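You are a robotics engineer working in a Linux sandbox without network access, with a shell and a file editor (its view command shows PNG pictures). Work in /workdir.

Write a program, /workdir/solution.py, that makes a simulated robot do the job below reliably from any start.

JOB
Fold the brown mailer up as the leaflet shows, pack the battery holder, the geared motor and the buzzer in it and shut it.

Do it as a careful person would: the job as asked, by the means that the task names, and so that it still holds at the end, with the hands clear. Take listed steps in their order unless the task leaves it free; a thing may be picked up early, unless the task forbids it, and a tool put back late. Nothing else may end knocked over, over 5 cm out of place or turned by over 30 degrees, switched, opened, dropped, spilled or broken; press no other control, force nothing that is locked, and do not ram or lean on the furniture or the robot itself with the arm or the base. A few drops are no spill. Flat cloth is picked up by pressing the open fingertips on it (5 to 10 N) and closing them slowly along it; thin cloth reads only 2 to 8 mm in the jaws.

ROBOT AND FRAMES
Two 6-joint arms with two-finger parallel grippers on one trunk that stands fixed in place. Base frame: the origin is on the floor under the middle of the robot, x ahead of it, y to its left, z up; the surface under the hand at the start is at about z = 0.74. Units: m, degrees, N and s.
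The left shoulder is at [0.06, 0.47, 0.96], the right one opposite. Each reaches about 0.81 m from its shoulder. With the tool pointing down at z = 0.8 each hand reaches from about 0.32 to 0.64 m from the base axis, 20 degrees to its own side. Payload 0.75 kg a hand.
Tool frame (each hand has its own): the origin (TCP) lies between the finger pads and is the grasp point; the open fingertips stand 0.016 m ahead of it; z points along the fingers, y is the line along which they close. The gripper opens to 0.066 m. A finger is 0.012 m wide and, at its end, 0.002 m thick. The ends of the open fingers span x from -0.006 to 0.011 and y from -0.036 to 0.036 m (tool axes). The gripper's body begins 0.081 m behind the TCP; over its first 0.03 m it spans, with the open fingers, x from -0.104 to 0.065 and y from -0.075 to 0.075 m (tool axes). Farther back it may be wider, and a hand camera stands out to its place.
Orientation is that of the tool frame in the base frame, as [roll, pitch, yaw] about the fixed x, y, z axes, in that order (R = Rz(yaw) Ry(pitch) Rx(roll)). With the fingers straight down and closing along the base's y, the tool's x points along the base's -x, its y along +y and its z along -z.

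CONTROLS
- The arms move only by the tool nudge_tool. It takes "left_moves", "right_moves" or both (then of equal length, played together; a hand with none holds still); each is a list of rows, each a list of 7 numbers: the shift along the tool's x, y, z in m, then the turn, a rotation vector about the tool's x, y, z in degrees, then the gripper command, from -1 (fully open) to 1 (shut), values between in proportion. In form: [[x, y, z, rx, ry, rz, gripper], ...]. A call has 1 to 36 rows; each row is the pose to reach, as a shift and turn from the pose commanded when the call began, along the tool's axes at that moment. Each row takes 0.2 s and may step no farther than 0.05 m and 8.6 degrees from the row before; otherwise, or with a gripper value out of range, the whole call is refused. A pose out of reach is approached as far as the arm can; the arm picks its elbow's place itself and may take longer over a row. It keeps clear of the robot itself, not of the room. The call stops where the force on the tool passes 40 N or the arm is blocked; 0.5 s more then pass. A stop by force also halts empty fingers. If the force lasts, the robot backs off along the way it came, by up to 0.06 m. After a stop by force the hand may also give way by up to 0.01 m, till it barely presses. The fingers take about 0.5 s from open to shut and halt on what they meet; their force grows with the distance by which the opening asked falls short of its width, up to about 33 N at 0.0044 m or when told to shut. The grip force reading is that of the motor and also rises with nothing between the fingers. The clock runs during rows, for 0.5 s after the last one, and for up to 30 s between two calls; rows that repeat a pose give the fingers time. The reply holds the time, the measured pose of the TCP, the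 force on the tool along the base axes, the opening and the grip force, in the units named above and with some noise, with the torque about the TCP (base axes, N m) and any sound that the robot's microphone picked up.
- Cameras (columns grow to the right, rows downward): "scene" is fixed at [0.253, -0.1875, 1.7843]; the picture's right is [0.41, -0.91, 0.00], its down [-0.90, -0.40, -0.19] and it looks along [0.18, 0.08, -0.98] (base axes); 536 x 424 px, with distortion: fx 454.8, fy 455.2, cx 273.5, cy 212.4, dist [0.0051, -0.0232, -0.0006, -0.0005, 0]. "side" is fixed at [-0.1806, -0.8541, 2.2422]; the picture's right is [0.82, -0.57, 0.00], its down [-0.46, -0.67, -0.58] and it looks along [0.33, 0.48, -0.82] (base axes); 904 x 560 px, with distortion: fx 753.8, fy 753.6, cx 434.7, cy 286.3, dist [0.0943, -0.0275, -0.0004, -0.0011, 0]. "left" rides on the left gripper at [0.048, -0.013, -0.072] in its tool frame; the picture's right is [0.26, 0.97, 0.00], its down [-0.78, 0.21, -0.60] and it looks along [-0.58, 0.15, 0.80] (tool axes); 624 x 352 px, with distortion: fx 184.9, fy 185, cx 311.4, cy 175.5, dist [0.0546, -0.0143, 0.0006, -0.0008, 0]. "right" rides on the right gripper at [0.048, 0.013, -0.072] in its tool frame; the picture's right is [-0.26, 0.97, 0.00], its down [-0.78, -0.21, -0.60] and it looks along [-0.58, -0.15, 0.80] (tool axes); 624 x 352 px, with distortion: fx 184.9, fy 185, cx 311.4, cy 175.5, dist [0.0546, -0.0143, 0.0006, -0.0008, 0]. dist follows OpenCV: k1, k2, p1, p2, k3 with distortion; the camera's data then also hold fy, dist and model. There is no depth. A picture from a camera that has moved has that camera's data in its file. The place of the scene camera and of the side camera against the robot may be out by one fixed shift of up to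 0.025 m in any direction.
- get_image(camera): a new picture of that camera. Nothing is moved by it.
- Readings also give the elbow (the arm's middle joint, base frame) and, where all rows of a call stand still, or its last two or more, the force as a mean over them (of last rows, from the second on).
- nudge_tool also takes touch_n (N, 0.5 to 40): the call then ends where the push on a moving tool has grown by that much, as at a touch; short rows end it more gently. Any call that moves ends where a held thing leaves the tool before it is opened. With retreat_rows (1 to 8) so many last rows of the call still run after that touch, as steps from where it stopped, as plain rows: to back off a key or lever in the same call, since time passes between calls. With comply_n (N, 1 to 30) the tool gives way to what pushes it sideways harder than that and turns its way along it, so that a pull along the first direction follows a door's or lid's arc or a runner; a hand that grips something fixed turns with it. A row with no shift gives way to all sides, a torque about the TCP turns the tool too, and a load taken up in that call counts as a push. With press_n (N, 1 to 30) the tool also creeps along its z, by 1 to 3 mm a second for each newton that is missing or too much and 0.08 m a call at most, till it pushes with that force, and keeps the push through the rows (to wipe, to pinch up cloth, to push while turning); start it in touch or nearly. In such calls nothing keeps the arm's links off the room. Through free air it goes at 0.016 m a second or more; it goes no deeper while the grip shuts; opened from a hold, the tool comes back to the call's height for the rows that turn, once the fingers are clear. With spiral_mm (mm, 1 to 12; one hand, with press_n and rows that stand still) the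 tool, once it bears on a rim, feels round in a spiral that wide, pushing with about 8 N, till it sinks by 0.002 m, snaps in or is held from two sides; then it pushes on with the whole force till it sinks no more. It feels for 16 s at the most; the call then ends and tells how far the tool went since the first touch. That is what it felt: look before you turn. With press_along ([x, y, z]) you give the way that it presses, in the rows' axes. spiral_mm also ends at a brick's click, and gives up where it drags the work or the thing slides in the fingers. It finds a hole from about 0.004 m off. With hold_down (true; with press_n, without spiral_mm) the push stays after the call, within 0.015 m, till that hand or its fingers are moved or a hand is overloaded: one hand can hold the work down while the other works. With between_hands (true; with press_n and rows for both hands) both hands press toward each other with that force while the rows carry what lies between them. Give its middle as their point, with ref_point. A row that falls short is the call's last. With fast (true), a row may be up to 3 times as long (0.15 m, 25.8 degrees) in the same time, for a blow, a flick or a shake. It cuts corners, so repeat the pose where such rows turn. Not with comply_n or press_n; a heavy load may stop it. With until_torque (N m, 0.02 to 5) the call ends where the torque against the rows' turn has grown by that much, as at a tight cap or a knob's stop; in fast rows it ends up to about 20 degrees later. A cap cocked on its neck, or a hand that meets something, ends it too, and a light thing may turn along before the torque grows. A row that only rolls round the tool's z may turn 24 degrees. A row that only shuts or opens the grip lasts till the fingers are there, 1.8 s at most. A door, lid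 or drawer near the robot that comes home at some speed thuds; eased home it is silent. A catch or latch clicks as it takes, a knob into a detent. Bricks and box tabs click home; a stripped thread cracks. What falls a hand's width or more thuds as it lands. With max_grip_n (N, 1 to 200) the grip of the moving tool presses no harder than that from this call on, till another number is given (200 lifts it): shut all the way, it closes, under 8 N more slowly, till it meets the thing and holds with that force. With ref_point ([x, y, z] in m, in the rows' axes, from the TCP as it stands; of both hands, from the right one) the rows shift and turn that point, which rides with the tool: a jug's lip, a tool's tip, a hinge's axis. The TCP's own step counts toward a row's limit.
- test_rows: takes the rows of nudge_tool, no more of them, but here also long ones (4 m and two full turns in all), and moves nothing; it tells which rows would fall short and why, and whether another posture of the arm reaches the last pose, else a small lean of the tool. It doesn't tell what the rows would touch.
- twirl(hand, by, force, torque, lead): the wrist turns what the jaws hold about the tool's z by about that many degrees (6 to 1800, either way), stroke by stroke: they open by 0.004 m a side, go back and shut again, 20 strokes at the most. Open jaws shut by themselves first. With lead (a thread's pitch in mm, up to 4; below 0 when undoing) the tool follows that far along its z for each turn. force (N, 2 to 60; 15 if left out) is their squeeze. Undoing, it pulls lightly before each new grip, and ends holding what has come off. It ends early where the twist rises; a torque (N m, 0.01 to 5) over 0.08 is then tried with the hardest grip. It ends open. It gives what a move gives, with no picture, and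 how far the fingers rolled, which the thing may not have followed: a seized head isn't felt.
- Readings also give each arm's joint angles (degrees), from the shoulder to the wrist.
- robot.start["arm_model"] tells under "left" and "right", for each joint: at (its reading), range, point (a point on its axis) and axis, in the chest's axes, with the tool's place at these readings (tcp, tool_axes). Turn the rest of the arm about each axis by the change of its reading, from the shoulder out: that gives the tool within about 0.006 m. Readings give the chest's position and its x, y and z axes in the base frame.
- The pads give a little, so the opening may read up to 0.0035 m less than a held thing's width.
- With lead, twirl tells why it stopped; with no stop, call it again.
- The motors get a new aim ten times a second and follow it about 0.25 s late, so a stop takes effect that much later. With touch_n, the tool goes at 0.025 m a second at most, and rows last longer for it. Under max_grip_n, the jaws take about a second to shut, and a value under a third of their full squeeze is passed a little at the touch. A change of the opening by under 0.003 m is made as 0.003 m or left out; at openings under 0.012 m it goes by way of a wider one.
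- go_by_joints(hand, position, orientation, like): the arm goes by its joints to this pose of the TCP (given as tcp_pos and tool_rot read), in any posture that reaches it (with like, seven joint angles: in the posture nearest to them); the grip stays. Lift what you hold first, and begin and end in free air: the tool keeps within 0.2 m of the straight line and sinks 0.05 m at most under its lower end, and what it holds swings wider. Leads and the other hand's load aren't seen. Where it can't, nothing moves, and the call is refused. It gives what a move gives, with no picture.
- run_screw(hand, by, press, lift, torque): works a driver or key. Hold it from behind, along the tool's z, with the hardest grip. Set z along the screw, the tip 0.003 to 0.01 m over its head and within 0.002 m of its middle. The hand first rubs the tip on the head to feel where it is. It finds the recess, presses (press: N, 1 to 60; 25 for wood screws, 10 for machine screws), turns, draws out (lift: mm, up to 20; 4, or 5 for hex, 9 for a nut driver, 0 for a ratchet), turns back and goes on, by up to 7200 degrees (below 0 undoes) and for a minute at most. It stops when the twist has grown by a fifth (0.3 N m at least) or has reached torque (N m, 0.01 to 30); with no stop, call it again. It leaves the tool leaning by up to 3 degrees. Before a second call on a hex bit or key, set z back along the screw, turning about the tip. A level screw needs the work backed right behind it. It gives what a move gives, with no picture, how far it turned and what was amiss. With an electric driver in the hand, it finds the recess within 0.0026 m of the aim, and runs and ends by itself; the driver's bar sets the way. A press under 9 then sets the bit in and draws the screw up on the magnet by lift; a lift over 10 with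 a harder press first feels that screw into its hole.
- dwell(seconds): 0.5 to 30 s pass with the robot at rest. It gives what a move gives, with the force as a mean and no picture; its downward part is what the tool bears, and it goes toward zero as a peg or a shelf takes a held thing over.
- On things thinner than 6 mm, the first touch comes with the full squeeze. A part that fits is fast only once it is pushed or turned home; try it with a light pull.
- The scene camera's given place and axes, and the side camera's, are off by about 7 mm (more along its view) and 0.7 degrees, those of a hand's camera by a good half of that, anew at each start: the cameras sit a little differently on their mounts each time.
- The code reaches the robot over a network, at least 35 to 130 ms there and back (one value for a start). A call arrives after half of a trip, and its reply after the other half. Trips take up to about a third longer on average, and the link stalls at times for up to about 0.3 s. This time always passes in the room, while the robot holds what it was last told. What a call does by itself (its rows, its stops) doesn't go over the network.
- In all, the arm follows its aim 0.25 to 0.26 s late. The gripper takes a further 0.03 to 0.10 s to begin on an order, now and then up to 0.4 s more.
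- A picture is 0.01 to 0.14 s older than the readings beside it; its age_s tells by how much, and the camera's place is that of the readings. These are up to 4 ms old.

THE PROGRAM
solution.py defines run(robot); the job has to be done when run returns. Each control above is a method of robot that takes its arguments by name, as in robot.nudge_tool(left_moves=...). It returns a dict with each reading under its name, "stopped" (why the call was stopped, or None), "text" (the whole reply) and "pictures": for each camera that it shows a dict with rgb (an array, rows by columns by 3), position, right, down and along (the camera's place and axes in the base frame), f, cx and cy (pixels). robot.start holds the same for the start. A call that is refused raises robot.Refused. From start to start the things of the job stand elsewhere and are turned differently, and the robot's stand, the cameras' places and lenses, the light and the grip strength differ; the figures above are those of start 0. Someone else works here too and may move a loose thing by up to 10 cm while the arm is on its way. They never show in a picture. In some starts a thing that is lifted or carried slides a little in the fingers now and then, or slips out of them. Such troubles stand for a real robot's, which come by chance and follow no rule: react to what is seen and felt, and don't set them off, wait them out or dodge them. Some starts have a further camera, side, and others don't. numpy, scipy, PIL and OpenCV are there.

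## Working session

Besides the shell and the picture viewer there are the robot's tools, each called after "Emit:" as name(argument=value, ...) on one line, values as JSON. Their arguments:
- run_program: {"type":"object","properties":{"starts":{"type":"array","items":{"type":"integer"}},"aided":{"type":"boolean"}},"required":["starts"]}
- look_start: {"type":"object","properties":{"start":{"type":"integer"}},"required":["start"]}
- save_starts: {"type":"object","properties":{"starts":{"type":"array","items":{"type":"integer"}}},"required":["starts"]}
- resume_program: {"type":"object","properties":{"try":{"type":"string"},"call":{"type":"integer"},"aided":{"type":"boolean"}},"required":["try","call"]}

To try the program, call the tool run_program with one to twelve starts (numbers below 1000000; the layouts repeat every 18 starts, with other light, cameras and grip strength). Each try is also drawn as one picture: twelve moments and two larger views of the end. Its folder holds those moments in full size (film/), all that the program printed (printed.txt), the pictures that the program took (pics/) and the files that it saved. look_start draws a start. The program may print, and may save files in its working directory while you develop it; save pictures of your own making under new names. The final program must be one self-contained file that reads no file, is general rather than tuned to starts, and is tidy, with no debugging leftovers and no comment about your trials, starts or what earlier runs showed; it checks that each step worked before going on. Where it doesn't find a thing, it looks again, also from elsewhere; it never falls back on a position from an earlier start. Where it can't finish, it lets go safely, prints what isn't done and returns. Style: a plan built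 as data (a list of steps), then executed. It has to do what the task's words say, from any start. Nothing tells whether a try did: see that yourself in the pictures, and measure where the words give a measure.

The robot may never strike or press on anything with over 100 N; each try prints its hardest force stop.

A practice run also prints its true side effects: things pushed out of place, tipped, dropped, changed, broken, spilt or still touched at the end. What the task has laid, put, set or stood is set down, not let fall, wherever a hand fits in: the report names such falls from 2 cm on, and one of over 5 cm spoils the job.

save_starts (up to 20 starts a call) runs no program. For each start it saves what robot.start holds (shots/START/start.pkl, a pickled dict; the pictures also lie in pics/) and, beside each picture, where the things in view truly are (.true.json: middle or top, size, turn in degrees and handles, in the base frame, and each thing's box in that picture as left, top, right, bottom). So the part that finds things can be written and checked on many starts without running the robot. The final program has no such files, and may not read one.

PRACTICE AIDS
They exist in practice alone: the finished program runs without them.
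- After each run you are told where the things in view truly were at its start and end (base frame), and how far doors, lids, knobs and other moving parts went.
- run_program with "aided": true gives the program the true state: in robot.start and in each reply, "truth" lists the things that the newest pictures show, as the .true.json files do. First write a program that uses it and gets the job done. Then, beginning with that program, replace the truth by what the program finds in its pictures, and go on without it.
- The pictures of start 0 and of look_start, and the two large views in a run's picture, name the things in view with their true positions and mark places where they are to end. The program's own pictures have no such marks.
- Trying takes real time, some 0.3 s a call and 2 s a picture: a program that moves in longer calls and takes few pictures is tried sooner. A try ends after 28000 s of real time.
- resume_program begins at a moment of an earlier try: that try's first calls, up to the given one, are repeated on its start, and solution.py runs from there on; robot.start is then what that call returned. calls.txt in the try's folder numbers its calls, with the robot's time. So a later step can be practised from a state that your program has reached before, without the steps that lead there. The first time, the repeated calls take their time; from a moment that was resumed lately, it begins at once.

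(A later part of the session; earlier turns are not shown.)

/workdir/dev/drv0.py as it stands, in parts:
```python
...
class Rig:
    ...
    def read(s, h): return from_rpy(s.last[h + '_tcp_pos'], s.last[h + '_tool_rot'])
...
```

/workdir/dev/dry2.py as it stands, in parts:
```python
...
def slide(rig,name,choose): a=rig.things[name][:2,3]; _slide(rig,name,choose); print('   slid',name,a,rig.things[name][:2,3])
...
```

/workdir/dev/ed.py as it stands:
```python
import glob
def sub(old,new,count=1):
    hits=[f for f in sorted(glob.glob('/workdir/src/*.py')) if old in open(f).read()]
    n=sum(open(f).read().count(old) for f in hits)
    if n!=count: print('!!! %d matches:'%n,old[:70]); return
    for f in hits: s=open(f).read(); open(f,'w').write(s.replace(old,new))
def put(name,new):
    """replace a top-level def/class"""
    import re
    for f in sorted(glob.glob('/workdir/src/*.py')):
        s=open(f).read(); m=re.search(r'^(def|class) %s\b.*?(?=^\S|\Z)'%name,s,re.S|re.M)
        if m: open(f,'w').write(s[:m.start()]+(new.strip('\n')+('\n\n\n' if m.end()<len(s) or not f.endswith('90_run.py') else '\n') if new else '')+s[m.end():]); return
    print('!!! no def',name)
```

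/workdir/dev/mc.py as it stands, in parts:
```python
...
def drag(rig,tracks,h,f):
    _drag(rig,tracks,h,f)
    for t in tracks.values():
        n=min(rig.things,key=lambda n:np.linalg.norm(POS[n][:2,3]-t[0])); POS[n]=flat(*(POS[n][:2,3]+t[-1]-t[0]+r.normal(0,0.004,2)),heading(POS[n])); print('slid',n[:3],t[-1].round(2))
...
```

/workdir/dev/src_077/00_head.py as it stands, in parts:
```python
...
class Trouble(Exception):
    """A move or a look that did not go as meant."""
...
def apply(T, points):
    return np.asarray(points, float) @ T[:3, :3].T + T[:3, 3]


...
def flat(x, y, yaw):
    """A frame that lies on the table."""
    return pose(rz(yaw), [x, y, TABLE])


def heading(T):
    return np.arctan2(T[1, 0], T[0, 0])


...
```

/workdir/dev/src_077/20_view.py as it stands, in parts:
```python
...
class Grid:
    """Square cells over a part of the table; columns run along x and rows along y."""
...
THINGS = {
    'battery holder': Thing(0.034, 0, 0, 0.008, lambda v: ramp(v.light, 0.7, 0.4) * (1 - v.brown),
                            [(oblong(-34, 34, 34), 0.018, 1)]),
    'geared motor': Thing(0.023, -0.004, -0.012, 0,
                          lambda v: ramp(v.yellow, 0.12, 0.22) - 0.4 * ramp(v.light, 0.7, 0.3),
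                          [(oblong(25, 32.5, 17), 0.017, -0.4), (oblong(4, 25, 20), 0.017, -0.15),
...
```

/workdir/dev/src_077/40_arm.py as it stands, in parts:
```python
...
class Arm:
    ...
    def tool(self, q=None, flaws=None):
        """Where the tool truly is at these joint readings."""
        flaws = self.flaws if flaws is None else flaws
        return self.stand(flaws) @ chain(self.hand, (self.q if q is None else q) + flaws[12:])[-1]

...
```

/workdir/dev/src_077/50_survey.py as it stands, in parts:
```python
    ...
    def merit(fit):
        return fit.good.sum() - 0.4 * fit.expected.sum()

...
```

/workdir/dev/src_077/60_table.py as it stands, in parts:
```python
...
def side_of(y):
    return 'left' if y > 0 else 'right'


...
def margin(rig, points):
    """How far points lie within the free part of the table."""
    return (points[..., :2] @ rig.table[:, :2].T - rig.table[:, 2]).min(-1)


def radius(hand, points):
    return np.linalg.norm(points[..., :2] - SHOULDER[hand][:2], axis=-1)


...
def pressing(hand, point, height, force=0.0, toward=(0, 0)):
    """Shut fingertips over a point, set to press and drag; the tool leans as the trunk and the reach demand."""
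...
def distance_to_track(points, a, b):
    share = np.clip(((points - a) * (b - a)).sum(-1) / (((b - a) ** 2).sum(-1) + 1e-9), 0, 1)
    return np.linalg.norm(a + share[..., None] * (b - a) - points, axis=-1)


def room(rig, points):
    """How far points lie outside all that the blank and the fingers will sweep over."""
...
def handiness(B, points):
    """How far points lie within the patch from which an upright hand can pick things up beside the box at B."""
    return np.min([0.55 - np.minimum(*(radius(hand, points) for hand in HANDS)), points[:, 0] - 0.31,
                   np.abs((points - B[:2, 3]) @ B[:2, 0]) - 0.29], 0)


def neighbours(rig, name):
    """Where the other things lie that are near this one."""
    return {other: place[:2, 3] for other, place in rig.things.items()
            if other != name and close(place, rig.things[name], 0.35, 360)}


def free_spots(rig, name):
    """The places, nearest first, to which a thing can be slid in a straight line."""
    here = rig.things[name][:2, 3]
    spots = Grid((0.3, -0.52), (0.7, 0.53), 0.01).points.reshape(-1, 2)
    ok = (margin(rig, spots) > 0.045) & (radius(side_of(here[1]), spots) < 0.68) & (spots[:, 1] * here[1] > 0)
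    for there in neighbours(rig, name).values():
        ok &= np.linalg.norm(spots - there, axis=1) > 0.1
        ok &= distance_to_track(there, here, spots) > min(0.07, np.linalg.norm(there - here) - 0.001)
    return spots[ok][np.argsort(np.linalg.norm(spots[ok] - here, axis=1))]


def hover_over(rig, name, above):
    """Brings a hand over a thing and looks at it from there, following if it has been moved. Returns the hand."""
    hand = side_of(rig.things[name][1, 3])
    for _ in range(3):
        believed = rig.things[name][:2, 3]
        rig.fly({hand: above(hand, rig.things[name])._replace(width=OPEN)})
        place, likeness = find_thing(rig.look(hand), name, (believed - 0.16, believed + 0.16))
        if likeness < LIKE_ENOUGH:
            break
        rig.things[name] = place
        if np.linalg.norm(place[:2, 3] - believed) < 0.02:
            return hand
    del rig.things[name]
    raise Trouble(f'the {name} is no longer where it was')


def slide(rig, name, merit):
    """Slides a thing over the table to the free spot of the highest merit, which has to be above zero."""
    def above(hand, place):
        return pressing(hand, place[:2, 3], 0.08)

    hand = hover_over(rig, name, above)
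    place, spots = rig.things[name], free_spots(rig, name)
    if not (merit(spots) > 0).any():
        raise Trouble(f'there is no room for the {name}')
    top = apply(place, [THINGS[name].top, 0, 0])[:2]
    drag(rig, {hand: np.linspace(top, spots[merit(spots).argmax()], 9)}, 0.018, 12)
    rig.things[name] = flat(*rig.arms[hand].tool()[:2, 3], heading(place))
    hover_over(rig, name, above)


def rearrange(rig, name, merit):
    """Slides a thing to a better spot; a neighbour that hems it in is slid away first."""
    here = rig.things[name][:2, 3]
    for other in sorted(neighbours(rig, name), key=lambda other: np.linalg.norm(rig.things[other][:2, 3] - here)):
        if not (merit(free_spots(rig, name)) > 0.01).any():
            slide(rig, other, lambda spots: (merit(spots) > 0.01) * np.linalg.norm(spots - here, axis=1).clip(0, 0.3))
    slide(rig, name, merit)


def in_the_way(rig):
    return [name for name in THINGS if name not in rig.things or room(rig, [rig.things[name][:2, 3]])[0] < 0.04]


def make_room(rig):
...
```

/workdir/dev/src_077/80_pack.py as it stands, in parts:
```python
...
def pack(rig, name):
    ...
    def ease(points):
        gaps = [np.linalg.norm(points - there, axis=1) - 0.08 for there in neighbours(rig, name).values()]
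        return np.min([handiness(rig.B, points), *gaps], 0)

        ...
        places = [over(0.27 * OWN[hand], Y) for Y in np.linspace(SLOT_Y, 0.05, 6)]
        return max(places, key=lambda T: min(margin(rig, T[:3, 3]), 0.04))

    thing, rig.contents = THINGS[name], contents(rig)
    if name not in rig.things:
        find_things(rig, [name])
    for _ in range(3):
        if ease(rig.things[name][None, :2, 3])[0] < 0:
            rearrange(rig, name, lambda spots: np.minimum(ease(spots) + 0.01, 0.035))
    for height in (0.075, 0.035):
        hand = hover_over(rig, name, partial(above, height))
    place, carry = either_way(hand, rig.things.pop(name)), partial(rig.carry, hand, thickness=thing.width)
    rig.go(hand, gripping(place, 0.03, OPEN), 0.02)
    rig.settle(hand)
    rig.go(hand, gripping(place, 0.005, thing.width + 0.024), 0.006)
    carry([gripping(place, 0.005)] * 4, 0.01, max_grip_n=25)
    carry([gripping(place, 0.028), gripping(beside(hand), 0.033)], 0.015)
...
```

```bash
cd /workdir && python3 - <<'E'
exec(open('/workdir/dev/ed.py').read())
put('free_spots','''
def free_spots(rig, name, alone=False):
    """The places, nearest first, to which a thing can be slid in a straight line, or could be if it lay alone."""
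    here = rig.things[name][:2, 3]
    spots = Grid((0.3, -0.52), (0.7, 0.53), 0.01).points.reshape(-1, 2)
    ok = (margin(rig, spots) > 0.045) & (radius(side_of(here[1]), spots) < 0.68) & (spots[:, 1] * here[1] > 0)
    for there in [] if alone else neighbours(rig, name).values():
        ok &= np.linalg.norm(spots - there, axis=1) > 0.1
        ok &= distance_to_track(there, here, spots) > min(0.07, np.linalg.norm(there - here) - 0.001)
    return spots[ok][np.argsort(np.linalg.norm(spots[ok] - here, axis=1))]
''')
put('rearrange','''
def rearrange(rig, name, merit):
    """Slides a thing to a better spot; a neighbour that bars its way is slid aside first."""
    def aside(spots):
        return np.minimum(distance_to_track(spots, here, goal) - 0.08, room(rig, spots) - 0.02).clip(max=0.035)

    here, spots = rig.things[name][:2, 3], free_spots(rig, name, alone=True)
    goal = spots[merit(spots).argmax()]
    for other in sorted(neighbours(rig, name), key=lambda other: distance_to_track(rig.things[other][:2, 3], here, goal)):
        if not (merit(free_spots(rig, name)) > 0.01).any():
            slide(rig, other, aside)
    slide(rig, name, merit)
''')
sub("rearrange(rig, name, lambda spots: np.minimum(ease(spots) + 0.01, 0.035))","rearrange(rig, name, lambda spots: np.minimum(handiness(rig.B, spots) + 0.01, 0.035))")
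E
(V=1 python3 dev/mc.py 24 077_start76 2>&1 | cut -c1-250 > /tmp/m1 & python3 dev/mc.py 30 067_start40 065_start4 068_start58 2>&1 | cut -c1-250 > /tmp/m2; wait); cat /tmp/m1 /tmp/m2
```

```text
  ok slid gea [ 0.57 -0.27] ; slid buz [ 0.65 -0.22] ; | ; slid bat [0.34 0.47] ; slid buz [ 0.55 -0.27] ; 
  ok moved gea [ 0.56 -0.15] ; slid gea [ 0.63 -0.23] ; slid buz [ 0.59 -0.32] ; | ; slid bat [0.34 0.46] ; slid buz [ 0.63 -0.36] ; slid gea [ 0.55 -0.27] ; slid buz [ 0.55 -0.27] ; 
  ok slid gea [ 0.57 -0.27] ; slid buz [ 0.65 -0.21] ; | ; slid bat [0.34 0.47] ; slid buz [ 0.55 -0.27] ; 
  ok slid gea [ 0.57 -0.27] ; slid buz [ 0.65 -0.22] ; | ; moved bat [0.39 0.49] ; slid bat [0.39 0.49] ; slid buz [ 0.55 -0.27] ; 
  ok slid gea [ 0.57 -0.27] ; slid buz [ 0.65 -0.22] ; | ; slid bat [0.34 0.47] ; slid buz [ 0.55 -0.27] ; 
  ok slid gea [ 0.63 -0.37] ; moved buz [ 0.45 -0.13] ; slid buz [ 0.57 -0.27] ; | ; slid bat [0.34 0.47] ; slid buz [ 0.65 -0.21] ; slid gea [ 0.55 -0.27] ; slid buz [ 0.55 -0.27] ; 
  ok slid gea [ 0.63 -0.37] ; slid buz [ 0.57 -0.27] ; | ; moved bat [0.27 0.54] ; slid bat [0.34 0.52] ; slid buz [ 0.65 -0.21] ; slid gea [ 0.55 -0.27] ; slid buz [ 0.55 -0.27] ; 
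  ok slid gea [ 0.63 -0.37] ; slid buz [ 0.57 -0.27] ; | ; slid bat [0.34 0.46] ; slid buz [ 0.65 -0.21] ; slid gea [ 0.55 -0.27] ; slid buz [ 0.55 -0.27] ; 
  ok slid gea [ 0.57 -0.27] ; slid buz [ 0.65 -0.21] ; | ; slid bat [0.34 0.47] ; moved buz [ 0.65 -0.13] ; slid buz [ 0.55 -0.27] ; 
  ok slid gea [ 0.57 -0.27] ; slid buz [ 0.65 -0.22] ; | ; moved bat [0.32 0.39] ; slid bat [0.34 0.39] ; slid buz [ 0.55 -0.27] ; 
  ok slid gea [ 0.57 -0.27] ; slid buz [ 0.65 -0.21] ; | ; slid bat [0.34 0.47] ; slid buz [ 0.55 -0.27] ; 
  ok slid gea [ 0.57 -0.27] ; slid buz [ 0.65 -0.21] ; | ; slid bat [0.34 0.47] ; slid buz [ 0.55 -0.27] ; 
  ok slid gea [ 0.57 -0.27] ; slid gea [ 0.63 -0.37] ; slid buz [ 0.57 -0.27] ; | ; moved bat [0.34 0.5 ] ; slid bat [0.34 0.5 ] ; slid buz [ 0.65 -0.21] ; slid gea [ 0.55 -0.27] ; slid buz [ 0.55 -0.27]
  ok moved gea [ 0.51 -0.22] ; slid gea [ 0.63 -0.37] ; slid buz [ 0.57 -0.27] ; | ; slid bat [0.34 0.46] ; slid buz [ 0.65 -0.21] ; slid gea [ 0.55 -0.27] ; slid buz [ 0.55 -0.27] ; 
  ok slid gea [ 0.57 -0.27] ; slid buz [ 0.65 -0.22] ; | ; slid bat [0.34 0.46] ; moved buz [ 0.72 -0.21] ; slid buz [ 0.55 -0.27] ; 
  ok slid gea [ 0.57 -0.27] ; slid buz [ 0.65 -0.21] ; | ; moved bat [0.35 0.46] ; slid bat [0.35 0.46] ; slid buz [ 0.55 -0.27] ; 
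  ok slid gea [ 0.63 -0.37] ; slid buz [ 0.57 -0.27] ; | ; slid bat [0.34 0.47] ; slid buz [ 0.65 -0.21] ; slid gea [ 0.55 -0.27] ; slid buz [ 0.55 -0.27] ; 
  ok slid gea [ 0.57 -0.27] ; slid gea [ 0.63 -0.37] ; moved buz [ 0.46 -0.1 ] ; slid buz [ 0.57 -0.27] ; | ; slid bat [0.34 0.47] ; slid buz [ 0.65 -0.21] ; slid gea [ 0.55 -0.27] ; slid buz [ 0.55 -0.27]
  ok slid gea [ 0.57 -0.27] ; slid buz [ 0.65 -0.22] ; | ; moved bat [0.24 0.45] ; slid bat [0.34 0.45] ; slid buz [ 0.55 -0.27] ; 
  ok slid gea [ 0.63 -0.37] ; slid buz [ 0.57 -0.27] ; | ; slid bat [0.34 0.46] ; slid buz [ 0.65 -0.21] ; slid gea [ 0.55 -0.27] ; slid buz [ 0.55 -0.27] ; 
  ok slid gea [ 0.63 -0.37] ; slid buz [ 0.57 -0.27] ; | ; slid bat [0.34 0.47] ; slid buz [ 0.65 -0.2 ] ; slid gea [ 0.55 -0.27] ; slid buz [ 0.55 -0.27] ; 
  ok slid gea [ 0.57 -0.27] ; slid buz [ 0.65 -0.22] ; | ; moved bat [0.35 0.48] ; slid bat [0.35 0.48] ; slid buz [ 0.55 -0.27] ; 
  ok slid gea [ 0.63 -0.37] ; slid buz [ 0.57 -0.27] ; | ; slid bat [0.34 0.47] ; slid buz [ 0.65 -0.21] ; slid gea [ 0.55 -0.27] ; slid buz [ 0.55 -0.27] ; 
  ok slid gea [ 0.63 -0.37] ; moved buz [ 0.53 -0.18] ; slid buz [ 0.57 -0.27] ; | ; slid bat [0.34 0.47] ; slid buz [ 0.65 -0.21] ; slid gea [ 0.55 -0.27] ; slid buz [ 0.55 -0.27] ; 
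077_start76 layout 4 bad 0 of 24 slides 4 7
067_start40 layout 4 bad 0 of 30 slides 4 6
065_start4 layout 4 bad 0 of 30 slides 4 6
068_start58 layout 4 bad 0 of 30 slides 4 6
```

```bash
cd /workdir && python3 - <<'E'
exec(open('/workdir/dev/ed.py').read())
sub('''def hover_over(rig, name, above):''','''def best_spot(name, spots, merit):
    if not (merit(spots) > 0).any():
        raise Trouble(f'there is no room for the {name}')
    return spots[merit(spots).argmax()]


def hover_over(rig, name, above):''')
put('slide','''
def slide(rig, name, merit):
    """Slides a thing over the table to the free spot of the highest merit, which has to be above zero."""
    def above(hand, place):
        return pressing(hand, place[:2, 3], 0.08)

    hand = hover_over(rig, name, above)
    place, goal = rig.things[name], best_spot(name, free_spots(rig, name), merit)
    drag(rig, {hand: np.linspace(apply(place, [THINGS[name].top, 0, 0])[:2], goal, 9)}, 0.018, 12)
    rig.things[name] = flat(*rig.arms[hand].tool()[:2, 3], heading(place))
    hover_over(rig, name, above)
''')
put('rearrange','''
def rearrange(rig, name, merit):
    """Slides a thing to a better spot; a neighbour that bars its way is slid aside first."""
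    def aside(spots):
        return np.minimum(off_track(spots) - 0.08, room(rig, spots) - 0.02).clip(max=0.035)

    goal = best_spot(name, free_spots(rig, name, alone=True), merit)
    off_track, others = partial(distance_to_track, a=rig.things[name][:2, 3], b=goal), neighbours(rig, name)
    for other in sorted(others, key=lambda other: off_track(others[other])):
        if not (merit(free_spots(rig, name)) > 0.01).any():
            slide(rig, other, aside)
    slide(rig, name, merit)
''')
E
(python3 dev/mc.py 40 077_* 070_start105 2>&1 | cut -c1-250 > /tmp/m1 & python3 dev/mc.py 40 067_start4[2-9] 067_start51 068_start6[468] 2>&1 | cut -c1-250 > /tmp/m2; wait); cat /tmp/m1 /tmp/m2
```

```text
077_start70 layout 16 bad 0 of 40 slides 2 3
077_start71 layout 17 bad 0 of 40 slides 1 2
077_start72 layout 0 bad 0 of 40 slides 2 3
077_start73 layout 1 bad 0 of 40 slides 2 3
077_start74 layout 2 bad 0 of 40 slides 2 3
077_start75 layout 3 bad 0 of 40 slides 1 2
077_start76 layout 4 bad 0 of 40 slides 4 7
  FAIL slid bat [0.33 0.37] ; slid buz [ 0.49 -0.32] ; | ; moved gea [ 0.77 -0.22] ; pack the geared motor: a joint of the right arm would pass its limit ; 
077_start77 layout 5 bad 1 of 40 slides 3 3
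  FAIL moved gea [ 0.67 -0.01] ; make room for folding: there is no room for the geared motor ; | ; slid bat [0.34 0.41] ; slid buz [ 0.55 -0.42] ; pack the geared motor: a joint of the right arm would pass its limit ; 
070_start105 layout 15 bad 1 of 40 slides 3 4
067_start42 layout 6 bad 0 of 40 slides 1 2
  FAIL slid bat [0.33 0.37] ; | ; moved buz [ 0.74 -0.15] ; pack the buzzer: a joint of the right arm would pass its limit ; 
067_start43 layout 7 bad 1 of 40 slides 2 3
067_start44 layout 8 bad 0 of 40 slides 2 3
067_start45 layout 9 bad 0 of 40 slides 2 3
067_start47 layout 11 bad 0 of 40 slides 2 3
067_start49 layout 13 bad 0 of 40 slides 1 2
  FAIL moved gea [ 0.69 -0.  ] ; make room for folding: a joint of the right arm would pass its limit ; | ; slid bat [0.34 0.41] ; slid buz [ 0.55 -0.44] ; pack the geared motor: a joint of the right arm would pass its limit ; 
  FAIL moved gea [ 0.68 -0.01] ; make room for folding: a joint of the right arm would pass its limit ; | ; slid bat [0.34 0.41] ; slid buz [ 0.55 -0.44] ; pack the geared motor: a joint of the right arm would pass its limit ; 
067_start51 layout 15 bad 3 of 40 slides 3 3
068_start64 layout 10 bad 0 of 40 slides 2 3
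068_start66 layout 12 bad 0 of 40 slides 3 4
068_start68 layout 14 bad 0 of 40 slides 1 2
```

```bash
cd /workdir && for d in runs/06[578]_* runs/070* runs/077*; do echo -n "$(basename $d):$(grep -c 'AGAIN 4' $d/log.txt) "; done; echo; grep -h AGAIN runs/06[78]_*/log.txt runs/077*/log.txt | awk '{print $2}' | sort -n | uniq -c; cat dev/pry.sh; grep pry_tuck runs/077_start72/moves.txt | cut -c1-170
```

```text
065_start0:1 065_start1:0 065_start15:0 065_start3:0 065_start4:0 065_start5:0 065_start7:0 065_start9:0 067_start36:0 067_start38:0 067_start40:0 067_start42:0 067_start43:0 067_start44:0 067_start45:2 067_start47:0 067_start49:0 067_start51:1 067_start52:0 067_start53:0 068_start55:0 068_start57:0 068_start58:0 068_start59:0 068_start63:3 068_start64:0 068_start65:0 068_start66:0 068_start68:0 068_start69:2 070_start105:0 070_start107:1 070_start108:0 077_start70:0 077_start71:0 077_start72:3 077_start73:0 077_start74:0 077_start75:0 077_start76:1 077_start77:0 
     12 4
      7 11
      2 12
     19 13
     19 14
     15 15
      1 18
for d in runs/$1*; do echo -n "$(basename $d): "; grep -E "nudge pry_tuck" $d/moves.txt | grep -v w65 | grep -v w66 | sed -E 's/.*\| (.) .* F\[ *([-0-9]+) +([-0-9]+) +([-0-9]+)\] w(.*)/\1 \5/' | tr '\n' ' ' | sed -E 's/ [lr] / /g'; grep pry_tuck $d/log.txt | grep -oE "tuck=[-0-9()]+" | tr '\n' ' '; echo; done
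[92] 173s nudge pry_tuck:1379 | r [ -2.6 272.1  53.2] off[-2.6  0.2  1.1] F[5 5 1] w66.0
[93] 173s scene confirm:1078<pry_tuck:1380
[94] 173s right confirm:1078<pry_tuck:1380
[95] 174s nudge pry_tuck:1381 | r [ -1.4 271.5  13.9] off[-1.4 -0.5 -0.1] F[-1 -1  3] w66.0
[96] 175s nudge pry_tuck:1382 | r [ -1.4 271.2   6.6] off[-1.4 -0.8  0.6] F[ 0 -1  3] w66.0
[97] 176s nudge settle:891<pry_tuck:1383 | r [  0.7 272.6   4.8] off[ 0.7  0.6 -1.2] F[-3 -1  2] w66.0
[98] 177s nudge settle:891<pry_tuck:1383 | r [  1.1 273.    5.5] off[ 1.1  1.  -0.5] F[5 4 2] w66.0
[99] 178s nudge settle:891<pry_tuck:1383 | r [  0.6 273.1   5.4] off[ 0.6  1.2 -0.6] F[ 0 -1 -5] w66.0
[100] 181s nudge pry_tuck:1384 | r [  0.6 272.6   1.5] off[ 0.6  0.7 -0.5] F[-4 -3 17] w66.0
[101] 201s nudge pry_tuck:1387 | r [  1.3 271.9   1.5] off[ 1.3 -0.1 -0.5] F[-2 -2 19] w62.4
[102] 203s nudge pry_tuck:1387 | r [  1.3 272.1   3.5] off[ 1.3  0.1 -0.3] F[ 3  6 18] w61.2
[103] 204s nudge pry_tuck:1387 | r [  1. 272.   5.] off[ 1.   0.1 -0.4] F[ 4  7 18] w61.2
[104] 205s nudge pry_tuck:1387 | r [  1.1 271.7   7.3] off[ 1.1  0.  -0.5] F[ 1  6 18] w60.8
[105] 207s nudge pry_tuck:1387 | r [  4.8 267.    6.7] off[ 4.8 -3.9 -4.5] F[-1  0 10] w29.6
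[106] 210s nudge leave:857<pry_tuck:1391 | r [  1.2 273.4  43.5] off[ 1.2  1.4 -1.6] F[ 0  1 -6] w66.0
[107] 210s scene pry_tuck:1392
[108] 210s left pry_tuck:1392
[109] 210s right pry_tuck:1392
[110] 212s nudge pry_tuck:1379 | r [ -0.5 273.9  51.3] off[-0.5  1.9 -0.7] F[-6 -6 -4] w66.0
[111] 212s scene confirm:1078<pry_tuck:1380
[112] 212s right confirm:1078<pry_tuck:1380
[113] 214s nudge pry_tuck:1381 | r [ -0.2 272.2  15.7] off[-0.2  0.2  1.6] F[-1 -2  3] w66.0
[114] 215s nudge pry_tuck:1382 | r [ -0.3 272.3   7.4] off[-0.3  0.4  1.3] F[-2 -1  3] w66.0
[115] 216s nudge settle:891<pry_tuck:1383 | r [  1.5 272.6   4.5] off[ 1.5  0.6 -1.5] F[5 5 2] w66.0
[116] 217s nudge settle:891<pry_tuck:1383 | r [  0.9 270.9   5.2] off[ 0.9 -1.1 -0.8] F[-1 -1 -4] w66.0
[117] 218s nudge settle:891<pry_tuck:1383 | r [ -1.  271.6   5.2] off[-1.  -0.4 -0.8] F[-7 -6 -5] w66.0
[118] 220s nudge pry_tuck:1384 | r [ -0.8 271.7   1.3] off[-0.8 -0.3 -0.7] F[-1 -3 20] w66.0
[119] 241s nudge pry_tuck:1387 | r [ -0.1 271.2   1.4] off[-0.1 -0.8 -0.6] F[-2 -1 20] w62.8
[120] 242s nudge pry_tuck:1387 | r [ -0.3 271.3   2.9] off[-0.3 -0.7 -0.8] F[ 2  6 17] w62.8
[121] 243s nudge pry_tuck:1387 | r [ -0.5 270.8   4.9] off[-0.5 -1.1 -0.6] F[ 2  7 17] w62.4
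[122] 244s nudge pry_tuck:1387 | r [ -0.5 270.6   6.8] off[-0.5 -1.1 -0.9] F[ 4  9 20] w62.4
[123] 245s nudge pry_tuck:1387 | r [  2.3 265.    7.4] off[ 2.3 -5.9 -3.7] F[ 1  2 11] w36.8
[124] 249s nudge leave:857<pry_tuck:1391 | r [  0.6 272.   44. ] off[ 0.6  0.  -1.1] F[ 0  0 -5] w66.0
[125] 249s scene pry_tuck:1392
[126] 249s left pry_tuck:1392
[127] 249s right pry_tuck:1392
[128] 251s nudge pry_tuck:1379 | r [ -0.1 273.1  51.2] off[-0.1  1.2 -0.9] F[-7 -6 -3] w66.0
[129] 251s scene confirm:1078<pry_tuck:1380
[130] 251s right confirm:1078<pry_tuck:1380
[131] 252s nudge pry_tuck:1381 | r [ -0.5 272.8  13.8] off[-0.5  0.8 -0.2] F[-1 -2  2] w66.0
[132] 253s nudge pry_tuck:1382 | r [ -0.  272.2   5.7] off[-0.   0.2 -0.3] F[-1 -1  3] w66.0
[133] 256s nudge pry_tuck:1384 | r [  0.4 272.6   1.6] off[ 0.4  0.7 -0.4] F[-5 -5 18] w66.0
[134] 276s nudge pry_tuck:1387 | r [  1.5 272.1   1.5] off[ 1.5  0.1 -0.5] F[-2  0 19] w62.4
[135] 277s nudge pry_tuck:1387 | r [  1.1 272.    3.1] off[ 1.1  0.  -0.7] F[ 5 10 20] w62.0
[136] 278s nudge pry_tuck:1387 | r [  1.  271.7   4.9] off[ 1.  -0.2 -0.5] F[ 6 10 22] w62.0
[137] 279s nudge pry_tuck:1387 | r [  1.3 271.3   7.1] off[ 1.3 -0.4 -0.7] F[ 4  7 21] w61.6
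[138] 280s nudge pry_tuck:1387 | r [  3.6 265.5   6.6] off[ 3.6 -5.5 -4.5] F[-1  0 10] w30.8
[139] 284s nudge leave:857<pry_tuck:1391 | r [  0.6 271.6  43.5] off[ 0.6 -0.3 -1.6] F[ 1  0 -6] w66.0
[140] 284s scene pry_tuck:1392
[141] 284s left pry_tuck:1392
[142] 284s right pry_tuck:1392
[143] 286s nudge pry_tuck:1379 | r [ -0.7 272.2  51.5] off[-0.7  0.2 -0.5] F[-8 -6 -4] w66.0
[144] 286s scene confirm:1078<pry_tuck:1380
[145] 286s right confirm:1078<pry_tuck:1380
[146] 288s nudge pry_tuck:1381 | r [ -1.1 271.2  16.6] off[-1.1 -0.8  2.5] F[-1 -1  3] w66.0
[147] 289s nudge pry_tuck:1382 | r [ -0.8 271.8   7.8] off[-0.8 -0.2  1.8] F[-2 -1  3] w66.0
[148] 290s nudge settle:891<pry_tuck:1383 | r [  1.4 270.8   4.5] off[ 1.4 -1.2 -1.5] F[5 5 4] w66.0
[149] 291s nudge settle:891<pry_tuck:1383 | r [ -0.  270.9   5.5] off[-0.  -1.1 -0.5] F[ 0 -1 -5] w66.0
[150] 292s nudge settle:891<pry_tuck:1383 | r [ -0.3 272.4   5.1] off[-0.3  0.4 -0.9] F[-5 -5 -5] w66.0
[151] 294s nudge pry_tuck:1384 | r [ -0.4 272.8   1.1] off[-0.4  0.9 -0.9] F[-5 -4 23] w66.0
[152] 315s nudge pry_tuck:1387 | r [  0.4 271.8   1.2] off[ 0.4 -0.2 -0.8] F[-1 -2 20] w62.0
[153] 316s nudge pry_tuck:1387 | r [  0.3 271.6   3. ] off[ 0.3 -0.3 -0.8] F[ 3  7 19] w61.6
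[154] 318s nudge pry_tuck:1387 | r [  0.4 271.5   4.6] off[ 0.4 -0.4 -0.9] F[ 4  9 20] w61.6
[155] 318s nudge pry_tuck:1387 | r [  0.2 271.2   6.9] off[ 0.2 -0.4 -0.9] F[ 4  9 21] w61.6
[156] 320s nudge pry_tuck:1387 | r [  0.3 270.7  10.3] off[ 0.3 -0.3 -0.9] F[ 4 10 20] w58.0
[157] 321s nudge pry_tuck:1387 | r [  0.5 266.4  19.2] off[ 0.5 -0.5 -1.4] F[ 4 10 21] w58.0
[158] 325s nudge leave:857<pry_tuck:1391 | r [  0.6 272.3  47. ] off[ 0.6  0.8 -1.5] F[ 0 -1 -6] w65.6
[159] 325s scene pry_tuck:1392
[160] 325s left pry_tuck:1392
[161] 325s right pry_tuck:1392
```

```bash
cd /workdir && for r in 067 068 070 077; do bash dev/pry.sh $r; done | cut -c1-210
```

```text
067_start36: r 62.9 62.9 61.9 61.9 59.0 59.0 tuck=11(11) 
067_start38: l 63.7 63.7 63.3 63.3 62.6 59.2 tuck=9(9) 
067_start40: l 62.7 62.7 62.3 60.0 59.7 58.9 tuck=10(10) 
067_start42: r 62.4 62.1 62.1 61.8 61.4 59.2 tuck=10(9) 
067_start43: l 62.4 62.2 62.2 62.0 61.7 59.2 tuck=9(9) 
067_start44: l 61.8 61.5 61.5 61.5 61.2 59.1 tuck=10(9) 
067_start45: l 61.3 61.0 60.8 60.8 38.9 62.6 62.4 62.4 62.1 61.8 27.5 61.6 61.3 61.3 61.0 59.4 59.1 tuck=4(4) tuck=11(11) 
067_start47: r 63.3 63.1 63.0 62.8 62.5 48.6 tuck=6(6) 
067_start49: r 64.1 63.8 63.6 63.6 62.4 59.3 tuck=9(9) 
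067_start51: l 62.8 62.4 62.4 62.4 61.6 22.8 64.4 64.4 62.0 59.2 59.2 59.2 tuck=9(9) 
067_start52: r 64.3 64.0 63.8 63.6 63.4 0.4 tuck=6(6) 
067_start53: l 63.2 63.0 62.8 62.6 62.5 58.1 tuck=9(9) 
068_start55: r 62.9 62.9 62.6 60.0 59.5 54.7 tuck=8(9) 
068_start57: r 62.5 62.3 62.1 60.3 59.8 59.0 tuck=9(9) 
068_start58: l 62.8 62.8 62.6 62.4 58.8 58.4 tuck=8(8) 
068_start59: l 61.6 61.6 61.2 61.2 58.4 58.4 tuck=8(8) 
068_start63: l 60.8 60.8 60.5 60.5 31.7 63.0 62.7 62.7 60.8 19.8 63.4 63.4 49.3 60.8 60.8 60.5 60.5 58.9 58.9 tuck=9(9) 
068_start64: r 62.7 62.7 62.4 62.4 59.7 58.8 tuck=10(9) 
068_start65: r 64.4 64.4 64.4 64.0 63.6 58.9 tuck=9(9) 
068_start66: l 63.3 63.0 63.0 62.7 59.1 59.1 tuck=9(9) 
068_start68: r 62.1 61.9 61.6 61.4 60.5 59.1 tuck=8(8) 
068_start69: l 62.5 62.2 62.2 62.2 27.8 61.8 61.4 61.4 61.1 59.2 27.4 61.4 61.4 61.1 59.6 58.8 58.8 tuck=4(4) tuck=12(12) 
070_start105: l 63.3 63.0 62.7 60.0 59.4 59.1 tuck=9(9) 
070_start107: l 63.2 63.2 62.9 62.9 37.7 63.6 63.6 63.2 63.2 57.8 57.8 tuck=9(9) 
070_start108: r 62.4 62.2 62.2 61.9 59.1 59.1 tuck=9(9) 
077_start70: r 62.0 61.7 61.7 61.4 59.4 59.1 tuck=9(9) 
077_start71: l 62.9 62.7 62.5 62.3 59.1 58.9 tuck=9(9) 
077_start72: r 62.4 61.2 61.2 60.8 29.6 62.8 62.8 62.4 62.4 36.8 62.4 62.0 62.0 61.6 30.8 62.0 61.6 61.6 61.6 58.0 58.0 tuck=9(9) 
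077_start73: r 63.8 63.6 63.4 63.2 58.4 58.4 tuck=8(9) 
077_start74: l 63.2 62.8 62.6 62.6 59.4 58.9 tuck=9(9) 
077_start75: r 63.2 63.2 62.8 62.8 60.5 58.9 tuck=9(9) 
077_start76: l 63.4 63.2 63.1 62.9 27.5 62.4 62.2 62.1 60.4 59.0 58.7 tuck=9(9) 
077_start77: l 62.4 62.2 61.9 61.9 59.0 58.8 tuck=8(9) 
```

```bash
cd /workdir && cat src/40_arm.py
```

```text
# ---------------------------------------------------------------- the arms

SHOULDER = {'left': np.array([0.06, 0.47, 0.96]), 'right': np.array([0.06, -0.47, 0.96])}
UPPER_ARM, FOREARM, HAND = np.array([0.06, 0, 0.3]), 0.3, 0.1997
JOINT_AXES = (2, 1, 1, 2, 1, 2)
JOINT_SIGNS = {'left': np.array([-1, 1, 1, -1, 1, -1]), 'right': np.ones(6)}
JOINT_LOW, JOINT_HIGH = np.radians([[-174, -103, 3, -174, -104, -174], [174, 69, 177, 174, 125, 174]])
MASSES = [(1, 0.8, (0.02, 0, 0.21)), (2, 0.32, (0, 0, 0.1)), (3, 0.41, (0, 0, -0.05)), (4, 0.115, (0, 0, 0.04)),
          (5, 0.85, (-0.015, 0, -0.105))]                       # joint, kilograms, place in the joint's frame
SAG = np.radians([0, 0.14, 0.11, 0.55, 0.15, 0])                # for each N m of the arm's weight
GIVE = np.radians([0.75, 0.15, 0.16, 0.8, 0.35, 2.0])           # for each N m that the tool exerts
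PLAY = np.radians([0.12, 0.1, 0.42, 0.18, 0.2, 0.22])           # by how much friction keeps a joint short
PLAY_UNDER_LOAD = np.radians([0, 0.075, 0, 0, 0, 0])
FLAW_SPREAD = np.repeat([0.003, 0.005, 0.005, 0.008, 0.015, 0.06], 3)   # stand, camera mount and joint zeros
OPEN, TIP = 0.066, np.array([0.0035, 0, 0.0153])
REACH, CLEAR_OF_TRUNK = 0.58, 0.26                              # the wrist's greatest radius and its least x


def chain(hand, q):
    """The frame after each joint; the last is the tool's."""
    R, axes = np.eye(3), []
    for angle, axis in zip(q, JOINT_AXES):
        R = R @ (rz if axis == 2 else ry)(angle)
        axes.append(R)
    elbow = SHOULDER[hand] + axes[1] @ UPPER_ARM
    wrist = elbow + axes[2][:, 2] * FOREARM
    return list(map(pose, axes, (SHOULDER[hand], SHOULDER[hand], elbow, wrist, wrist, wrist + R[:, 2] * HAND)))


def joints_for(hand, T, near):
    """The joint angles nearest to near that put the tool at T, or None."""
    wrist = T[:3, 3] - T[:3, 2] * HAND - SHOULDER[hand]
    a, b, d = np.linalg.norm(UPPER_ARM), FOREARM, np.linalg.norm(wrist)
    if d >= a + b:
        return None
    crook = np.arctan2(UPPER_ARM[0], UPPER_ARM[2])
    q1 = np.arctan2(wrist[1], wrist[0])
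    q2 = np.arctan2(np.hypot(*wrist[:2]), wrist[2]) - np.arccos((a * a + d * d - b * b) / (2 * a * d)) - crook
    q3 = np.pi - np.arccos((a * a + b * b - d * d) / (2 * a * b)) + crook
    M = (rz(q1) @ ry(q2 + q3)).T @ T[:3, :3]
    postures = np.array([[q1, q2, q3, np.arctan2(s * M[1, 2], s * M[0, 2]), s * np.arccos(np.clip(M[2, 2], -1, 1)),
                          np.arctan2(s * M[2, 1], -s * M[2, 0])] for s in (1, -1)])
    change = (postures - near + np.pi) % (2 * np.pi) - np.pi
    return near + change[np.abs(change).sum(1).argmin()]


def within_limits(q, margin=0.0):
    return q is not None and (q > JOINT_LOW + margin).all() and (q < JOINT_HIGH - margin).all()


def joint_torques(hand, q, push):
    """The torques on the joints from the arm's weight, and those that make the tool exert the wrench push."""
    links = chain(hand, q)
    weight, load = np.zeros((2, 6))
    for j, (T, k) in enumerate(zip(links, JOINT_AXES)):
        axis, origin = T[:3, k], T[:3, 3]
        moment = sum(mass * (apply(links[i], place) - origin) for i, mass, place in MASSES if i >= j)
        weight[j] = 9.81 * (moment[0] * axis[1] - moment[1] * axis[0])
        load[j] = axis @ (np.cross(links[-1][:3, 3] - origin, push[:3]) + push[3:])
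    return weight, load


Stop = namedtuple('Stop', 'T width push')


def way(azimuth, dip):
    return np.array([cosd(dip) * cosd(azimuth), cosd(dip) * sind(azimuth), -sind(dip)])


def inward(dip):
    return way(180, dip)


def stop(hand, B, tip, along, x_hint=-EY, width=0.0, finger=None, push=(0, 0, 0)):
    """A place on a hand's way, given in the frame B with X toward the hand's own side.

    tip is where the fingertips are, or the one that lies toward finger; push is the force that they exert.
    """
    mirror = np.array([OWN[hand], 1, 1])
    z = unit(mirror * along)
    y = unit(np.cross(z, mirror * x_hint))
    offset = TIP if finger is None else TIP + EY * np.sign(y @ (mirror * finger)) * (width / 2 + 0.001)
    T = B @ pose(np.c_[np.cross(y, z), y, z], mirror * tip) @ pose(p=-offset)
    force = B[:3, :3] @ (mirror * push)
    return Stop(T, width, np.r_[force, np.cross(T[:3, :3] @ offset, force)])


class Arm:
    """One arm's readings, its flaws as the survey found them, and what it was last told."""

    def __init__(self, hand, start):
        self.hand, self.flaws, self.finger_marks = hand, np.zeros(18), []
        self.lag, self.opening = np.zeros(6), OPEN
        self.take(start)
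        self.halt()
        self.trail = [self.row()]               # the rows played since it left free air, in step with the other arm's
        self.given_mount = inv(self.read) @ View(start['pictures'][hand]).given

    def take(self, reply):
        rotation = Rotation.from_euler('xyz', reply[f'{self.hand}_tool_rot'], degrees=True)
        self.read = pose(rotation.as_matrix(), reply[f'{self.hand}_tcp_pos'])
        self.width = reply[f'{self.hand}_grip_width']
        rough = np.radians(np.delete(reply[f'{self.hand}_joint angles'], 2)) * JOINT_SIGNS[self.hand]
        fine = joints_for(self.hand, self.read, rough)
        self.q = fine if fine is not None and np.abs(fine - rough).max() < 0.02 else rough

    def halt(self):
        """After a stop the measured pose counts as commanded, and the motors keep their lead over it."""
        self.command, self.aim, self.strained = self.read, self.q, self.q
        self.push, self.bias = np.zeros((2, 6))
        self.kept = self.lead(joint_torques(self.hand, self.q, self.push)[0])

    def lead(self, weight):
        """How far the motors have to aim beyond the joints, against weight and friction."""
        return (PLAY + PLAY_UNDER_LOAD * np.abs(weight)) * self.lag - SAG * weight

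    def stand(self, flaws):
        return pose(p=SHOULDER[self.hand]) @ exp6(flaws[:6]) @ pose(p=-SHOULDER[self.hand])

    def tool(self, q=None, flaws=None):
        """Where the tool truly is at these joint readings."""
        flaws = self.flaws if flaws is None else flaws
        return self.stand(flaws) @ chain(self.hand, (self.q if q is None else q) + flaws[12:])[-1]

    def mount(self, flaws=None):
        return self.given_mount @ exp6((self.flaws if flaws is None else flaws)[6:12])

    def joints(self, T, near):
        q = joints_for(self.hand, inv(self.stand(self.flaws)) @ T, near + self.flaws[12:])
        return None if q is None else q - self.flaws[12:]

    def order(self, q, push):
        """Sets the command that brings the joints to q against weight and friction, with the tool exerting push."""
        weight, load = joint_torques(self.hand, q, push)
        strained = q + GIVE * load
        self.lag = np.clip(self.lag + (strained - self.strained) / np.radians(0.1), -1, 1)
        self.aim, self.strained, self.push = q, strained, push
        self.command = chain(self.hand, strained + self.lead(weight) - self.kept + self.bias)[-1]

    def moves(self, rows):
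        """Orders these rows, and returns them in the form that nudge_tool takes."""
        back, moves = inv(self.command), []
        for row in rows:
            self.order(row[:6], row[7:])
            self.opening, move = row[6], log6(back @ self.command)
            moves.append(np.r_[move[:3], np.degrees(move[3:]), np.clip(1 - 2 * row[6] / OPEN, -1, 1)].tolist())
        return moves

    def shifted(self, by, width=None):
        """The stop that lies this far from the present aim, without any push."""
        return Stop(pose(p=by) @ self.tool(self.aim), self.opening if width is None else width, np.zeros(6))

    def row(self):
        return np.r_[self.aim, self.opening, self.push]

    def in_free_air(self):
        self.trail, self.bias = [self.row()] * len(self.trail), np.zeros(6)

    def line(self, q, T, n):
        """Joint aims for n even steps from q to T; the hand rolls the long way round where the short one is barred."""
        A = self.tool(q)
        lean = Rotation.align_vectors([T[:3, 2]], [A[:3, 2]])[0].as_rotvec()
        roll = heading((turn(lean) @ A[:3, :3]).T @ T[:3, :3])
        shares, path = np.arange(1, n + 1) / n, []
        for k in shares:
            q = self.joints(pose(turn(lean * k) @ A[:3, :3] @ rz(roll * k), A[:3, 3] + (T - A)[:3, 3] * k), q)
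            if q is None:
                raise Trouble(f'a place is beyond the reach of the {self.hand} hand')
            path.append(q)
        path = np.array(path)
        path[:, 5] -= shares * 2 * np.pi * np.round(q[5] / (2 * np.pi))
        if not within_limits(path):
            raise Trouble(f'a joint of the {self.hand} arm would pass its limit')
        return path

    def rows(self, stops, step):
        """Rows of joint aims, opening and push along straight lines through the stops."""
        rows = [self.row()]
        for T, width, push in [stops] if isinstance(stops, Stop) else stops:
            q, had, wanted = rows[-1][:6], rows[-1][6:], np.r_[width, push]
            eighth = log6(inv(self.tool(q)) @ self.tool(self.line(q, T, 8)[0]))
            n = 1 + int(max(8 * np.linalg.norm(eighth[:3]) / step, 8 * np.linalg.norm(eighth[3:]) / np.radians(6),
                            abs(width - had[0]) / 0.02, np.linalg.norm(push[:3] - had[1:4]) / 4))
            rows.extend(np.c_[self.line(q, T, n), np.linspace(had, wanted, n + 1)[1:]])
        return np.array(rows[1:])


def drawn_out(rows, n):
    """n rows at even steps along these."""
    old, new = np.linspace(0, 1, len(rows)), np.linspace(0, 1, n)
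    return np.stack([np.interp(new, old, column) for column in np.transpose(rows)], 1)


class Rig:
    """The robot's controls, and what is known of the things on the table."""

    def __init__(self, robot):
        self.robot = robot
        self.arms = {hand: Arm(hand, robot.start) for hand in HANDS}
        self.clicks = 0                         # those heard from the side that is being folded
        self.scene = None                       # the scene camera's true pose
        self.table = None                       # lines that bound the part of the table that is known to be free
        self.sideways = self.bench = None       # the two places at which the box is worked on
        self.B, self.angles = None, {}          # the box frame and the crease angles
        self.unsure, self.locked = [], set()    # creases that have moved since the last look, and that cannot move
        self.things = {}                        # where each thing lies on the table
        self.contents = None                    # the part of the box's floor that was covered before the last pick

    def expect(self, angles):
        """Notes the angles at which creases should come to rest, for the next look to test."""
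        self.angles.update(angles)
        self.locked -= set(angles)
        self.unsure = [name for name in CREASES if name in angles or name in self.unsure]

    def take(self, reply):
        """Notes a reply's readings. Returns why the call ended early, if it did."""
        self.clicks += reply['text'].count('click')
        why = reply['stopped'] or ''.join(re.findall('.*out of reach.*', reply['text']))
        for arm in self.arms.values():
            arm.take(reply)
            if why:
                arm.halt()
        return why

    @contextmanager
    def ordering(self):
        """Takes back what was noted of an order if the robot refuses it."""
        before = [vars(arm).copy() for arm in self.arms.values()]
        try:
            yield
        except self.robot.Refused as refusal:
            for arm, state in zip(self.arms.values(), before):
                vars(arm).update(state)
            raise Trouble(str(refusal)) from None

    def jump(self, hand, q):
        """Moves by the joints, in free air. This also ends the lead that a stop has left in the motors."""
        arm = self.arms[hand]
        with self.ordering():
            arm.bias, arm.kept = np.zeros((2, 6))
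            arm.order(q, np.zeros(6))
            why = self.take(self.robot.go_by_joints(
                hand=hand, position=arm.command[:3, 3].tolist(),
                orientation=Rotation.from_matrix(arm.command[:3, :3]).as_euler('xyz', degrees=True).tolist(),
                like=np.insert(np.degrees(q * JOINT_SIGNS[hand]), 2, 0).tolist()))
        arm.in_free_air()
        if why:
            raise Trouble(why)

    def play(self, paths, check_grip=None, **options):
        """Plays the hands' rows together, the shorter path drawn out to the length of the longer.

        Card that springs off the fingers stops a call as a lost thing does; the hands go on unless check_grip objects.
        """
        n, hands, done, stops = max(map(len, paths.values())), list(paths), 0, 0
        rows = {hand: drawn_out([arm.row(), *paths.get(hand, [])], n + 1) for hand, arm in self.arms.items()}
        while done < n:
            with self.ordering():
                moves = {f'{hand}_moves': self.arms[hand].moves(rows[hand][done + 1:][:36]) for hand in hands}
                why = self.take(self.robot.nudge_tool(**moves, **options))
            reached = done + 36
            if why:
                last = done + max(map(int, re.findall(r'row (\d+)', why)), default=0)
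                reached = min(range(max(last - 3, done), min(last + 1, n)),
                              key=lambda k: sum(np.abs(rows[hand][k, :6] - self.arms[hand].q).sum() for hand in hands))
            for hand, arm in self.arms.items():
                arm.trail.extend(rows[hand][done + 1:reached + 1])
            done = reached
            if why:
                hands, stops = HANDS, stops + 1
                if 'left the tool' not in why or stops > 4:
                    raise Trouble(why)
                if check_grip:
                    self.wait(1)
                    check_grip()

    def retrace(self):
        """Takes both hands back into free air by the way they came."""
        trails = {hand: np.array(arm.trail[::-1]) for hand, arm in self.arms.items()}
        n = 2 + max(np.flatnonzero(np.diff(trail, axis=0).any(1)).max(initial=0) for trail in trails.values())
        self.play({hand: np.r_[np.linspace(self.arms[hand].row(), trail[0], 5), trail[:n]]
                   for hand, trail in trails.items()})

    def both(self, stops, step=0.01, **options):
        self.play({hand: self.arms[hand].rows(own, step) for hand, own in stops.items()}, **options)

    def go(self, hand, stops, step=0.01, **options):
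        self.both({hand: stops}, step, **options)

    def carry(self, hand, stops, step=0.01, thickness=2 * MID, **options):
        """Moves a hand whose fingers are shut on something, and checks that it stays between them."""
        def check_grip():
            if self.arms[hand].width < 0.25 * thickness:
                self.arms[hand].in_free_air()
                raise Trouble(f'the {hand} hand is empty')

        self.go(hand, stops, step, check_grip=check_grip, **options)
        check_grip()

    def leave(self, hand, stops, step=0.015, **options):
        """Takes a hand off the work, into free air."""
        self.go(hand, stops, step, **options)
        self.arms[hand].in_free_air()

    def fly(self, stops):
        """A quick move through free air, with the grip's full force allowed again."""
        arms = [self.arms[hand] for hand in stops]
        for arm in arms:
            arm.in_free_air()
        self.both(stops, 0.03, max_grip_n=200)
        for arm in arms:
            arm.in_free_air()
            if arm.kept.any() and arm.tool()[2, 3] > TABLE + 0.08:
                self.jump(arm.hand, arm.aim)

    def swing(self, hand, q):
        """Moves along a straight line in the joints, and rests at its end."""
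        arm = self.arms[hand]
        tools = [arm.tool(on_the_way) for on_the_way in np.linspace(arm.aim, q, 21)]
        steps = np.array([log6(inv(A) @ B) for A, B in zip(tools, tools[1:])]).reshape(-1, 2, 3)
        n = 1 + int(20 * (np.linalg.norm(steps, axis=2) / [0.032, np.radians(6.5)]).max())
        last = np.r_[q, OPEN, np.zeros(6)]
        self.play({hand: np.r_[np.linspace(arm.row(), last, n + 1)[1:], [last, last]]})
        arm.in_free_air()

    def settle(self, hand, tolerance=0.001, tries=2):
        """Takes up what friction has left between a free hand and its aim."""
        arm = self.arms[hand]
        for _ in range(tries):
            if np.linalg.norm((arm.tool() - arm.tool(arm.aim))[:3, 3]) < tolerance:
                return
            short = arm.aim - arm.q
            off = np.abs(short) > np.radians([0.06, 0.06, 0.08, 0.2, 0.12, 0.4])
            arm.bias = arm.bias + np.where(off & (np.sign(short) * arm.lag >= 0.5), 0.9 * short, 0)
            arm.lag = np.where(off, np.sign(short), arm.lag)
            self.play({hand: [arm.row()] * 2})

    def wait(self, seconds):
        self.take(self.robot.dwell(seconds=seconds))

    def look(self, camera):
        view = View(self.robot.get_image(camera=camera)['pictures'][camera])
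        if camera in HANDS:
            arm = self.arms[camera]
            q = joints_for(camera, view.given @ inv(arm.given_mount), arm.q)
            arm.q = arm.q if q is None else q
            view.T = arm.tool() @ arm.mount()
            view.mask_fingers(arm.mount(), arm.width)
        elif self.scene is not None:
            view.T = self.scene
        return view
```

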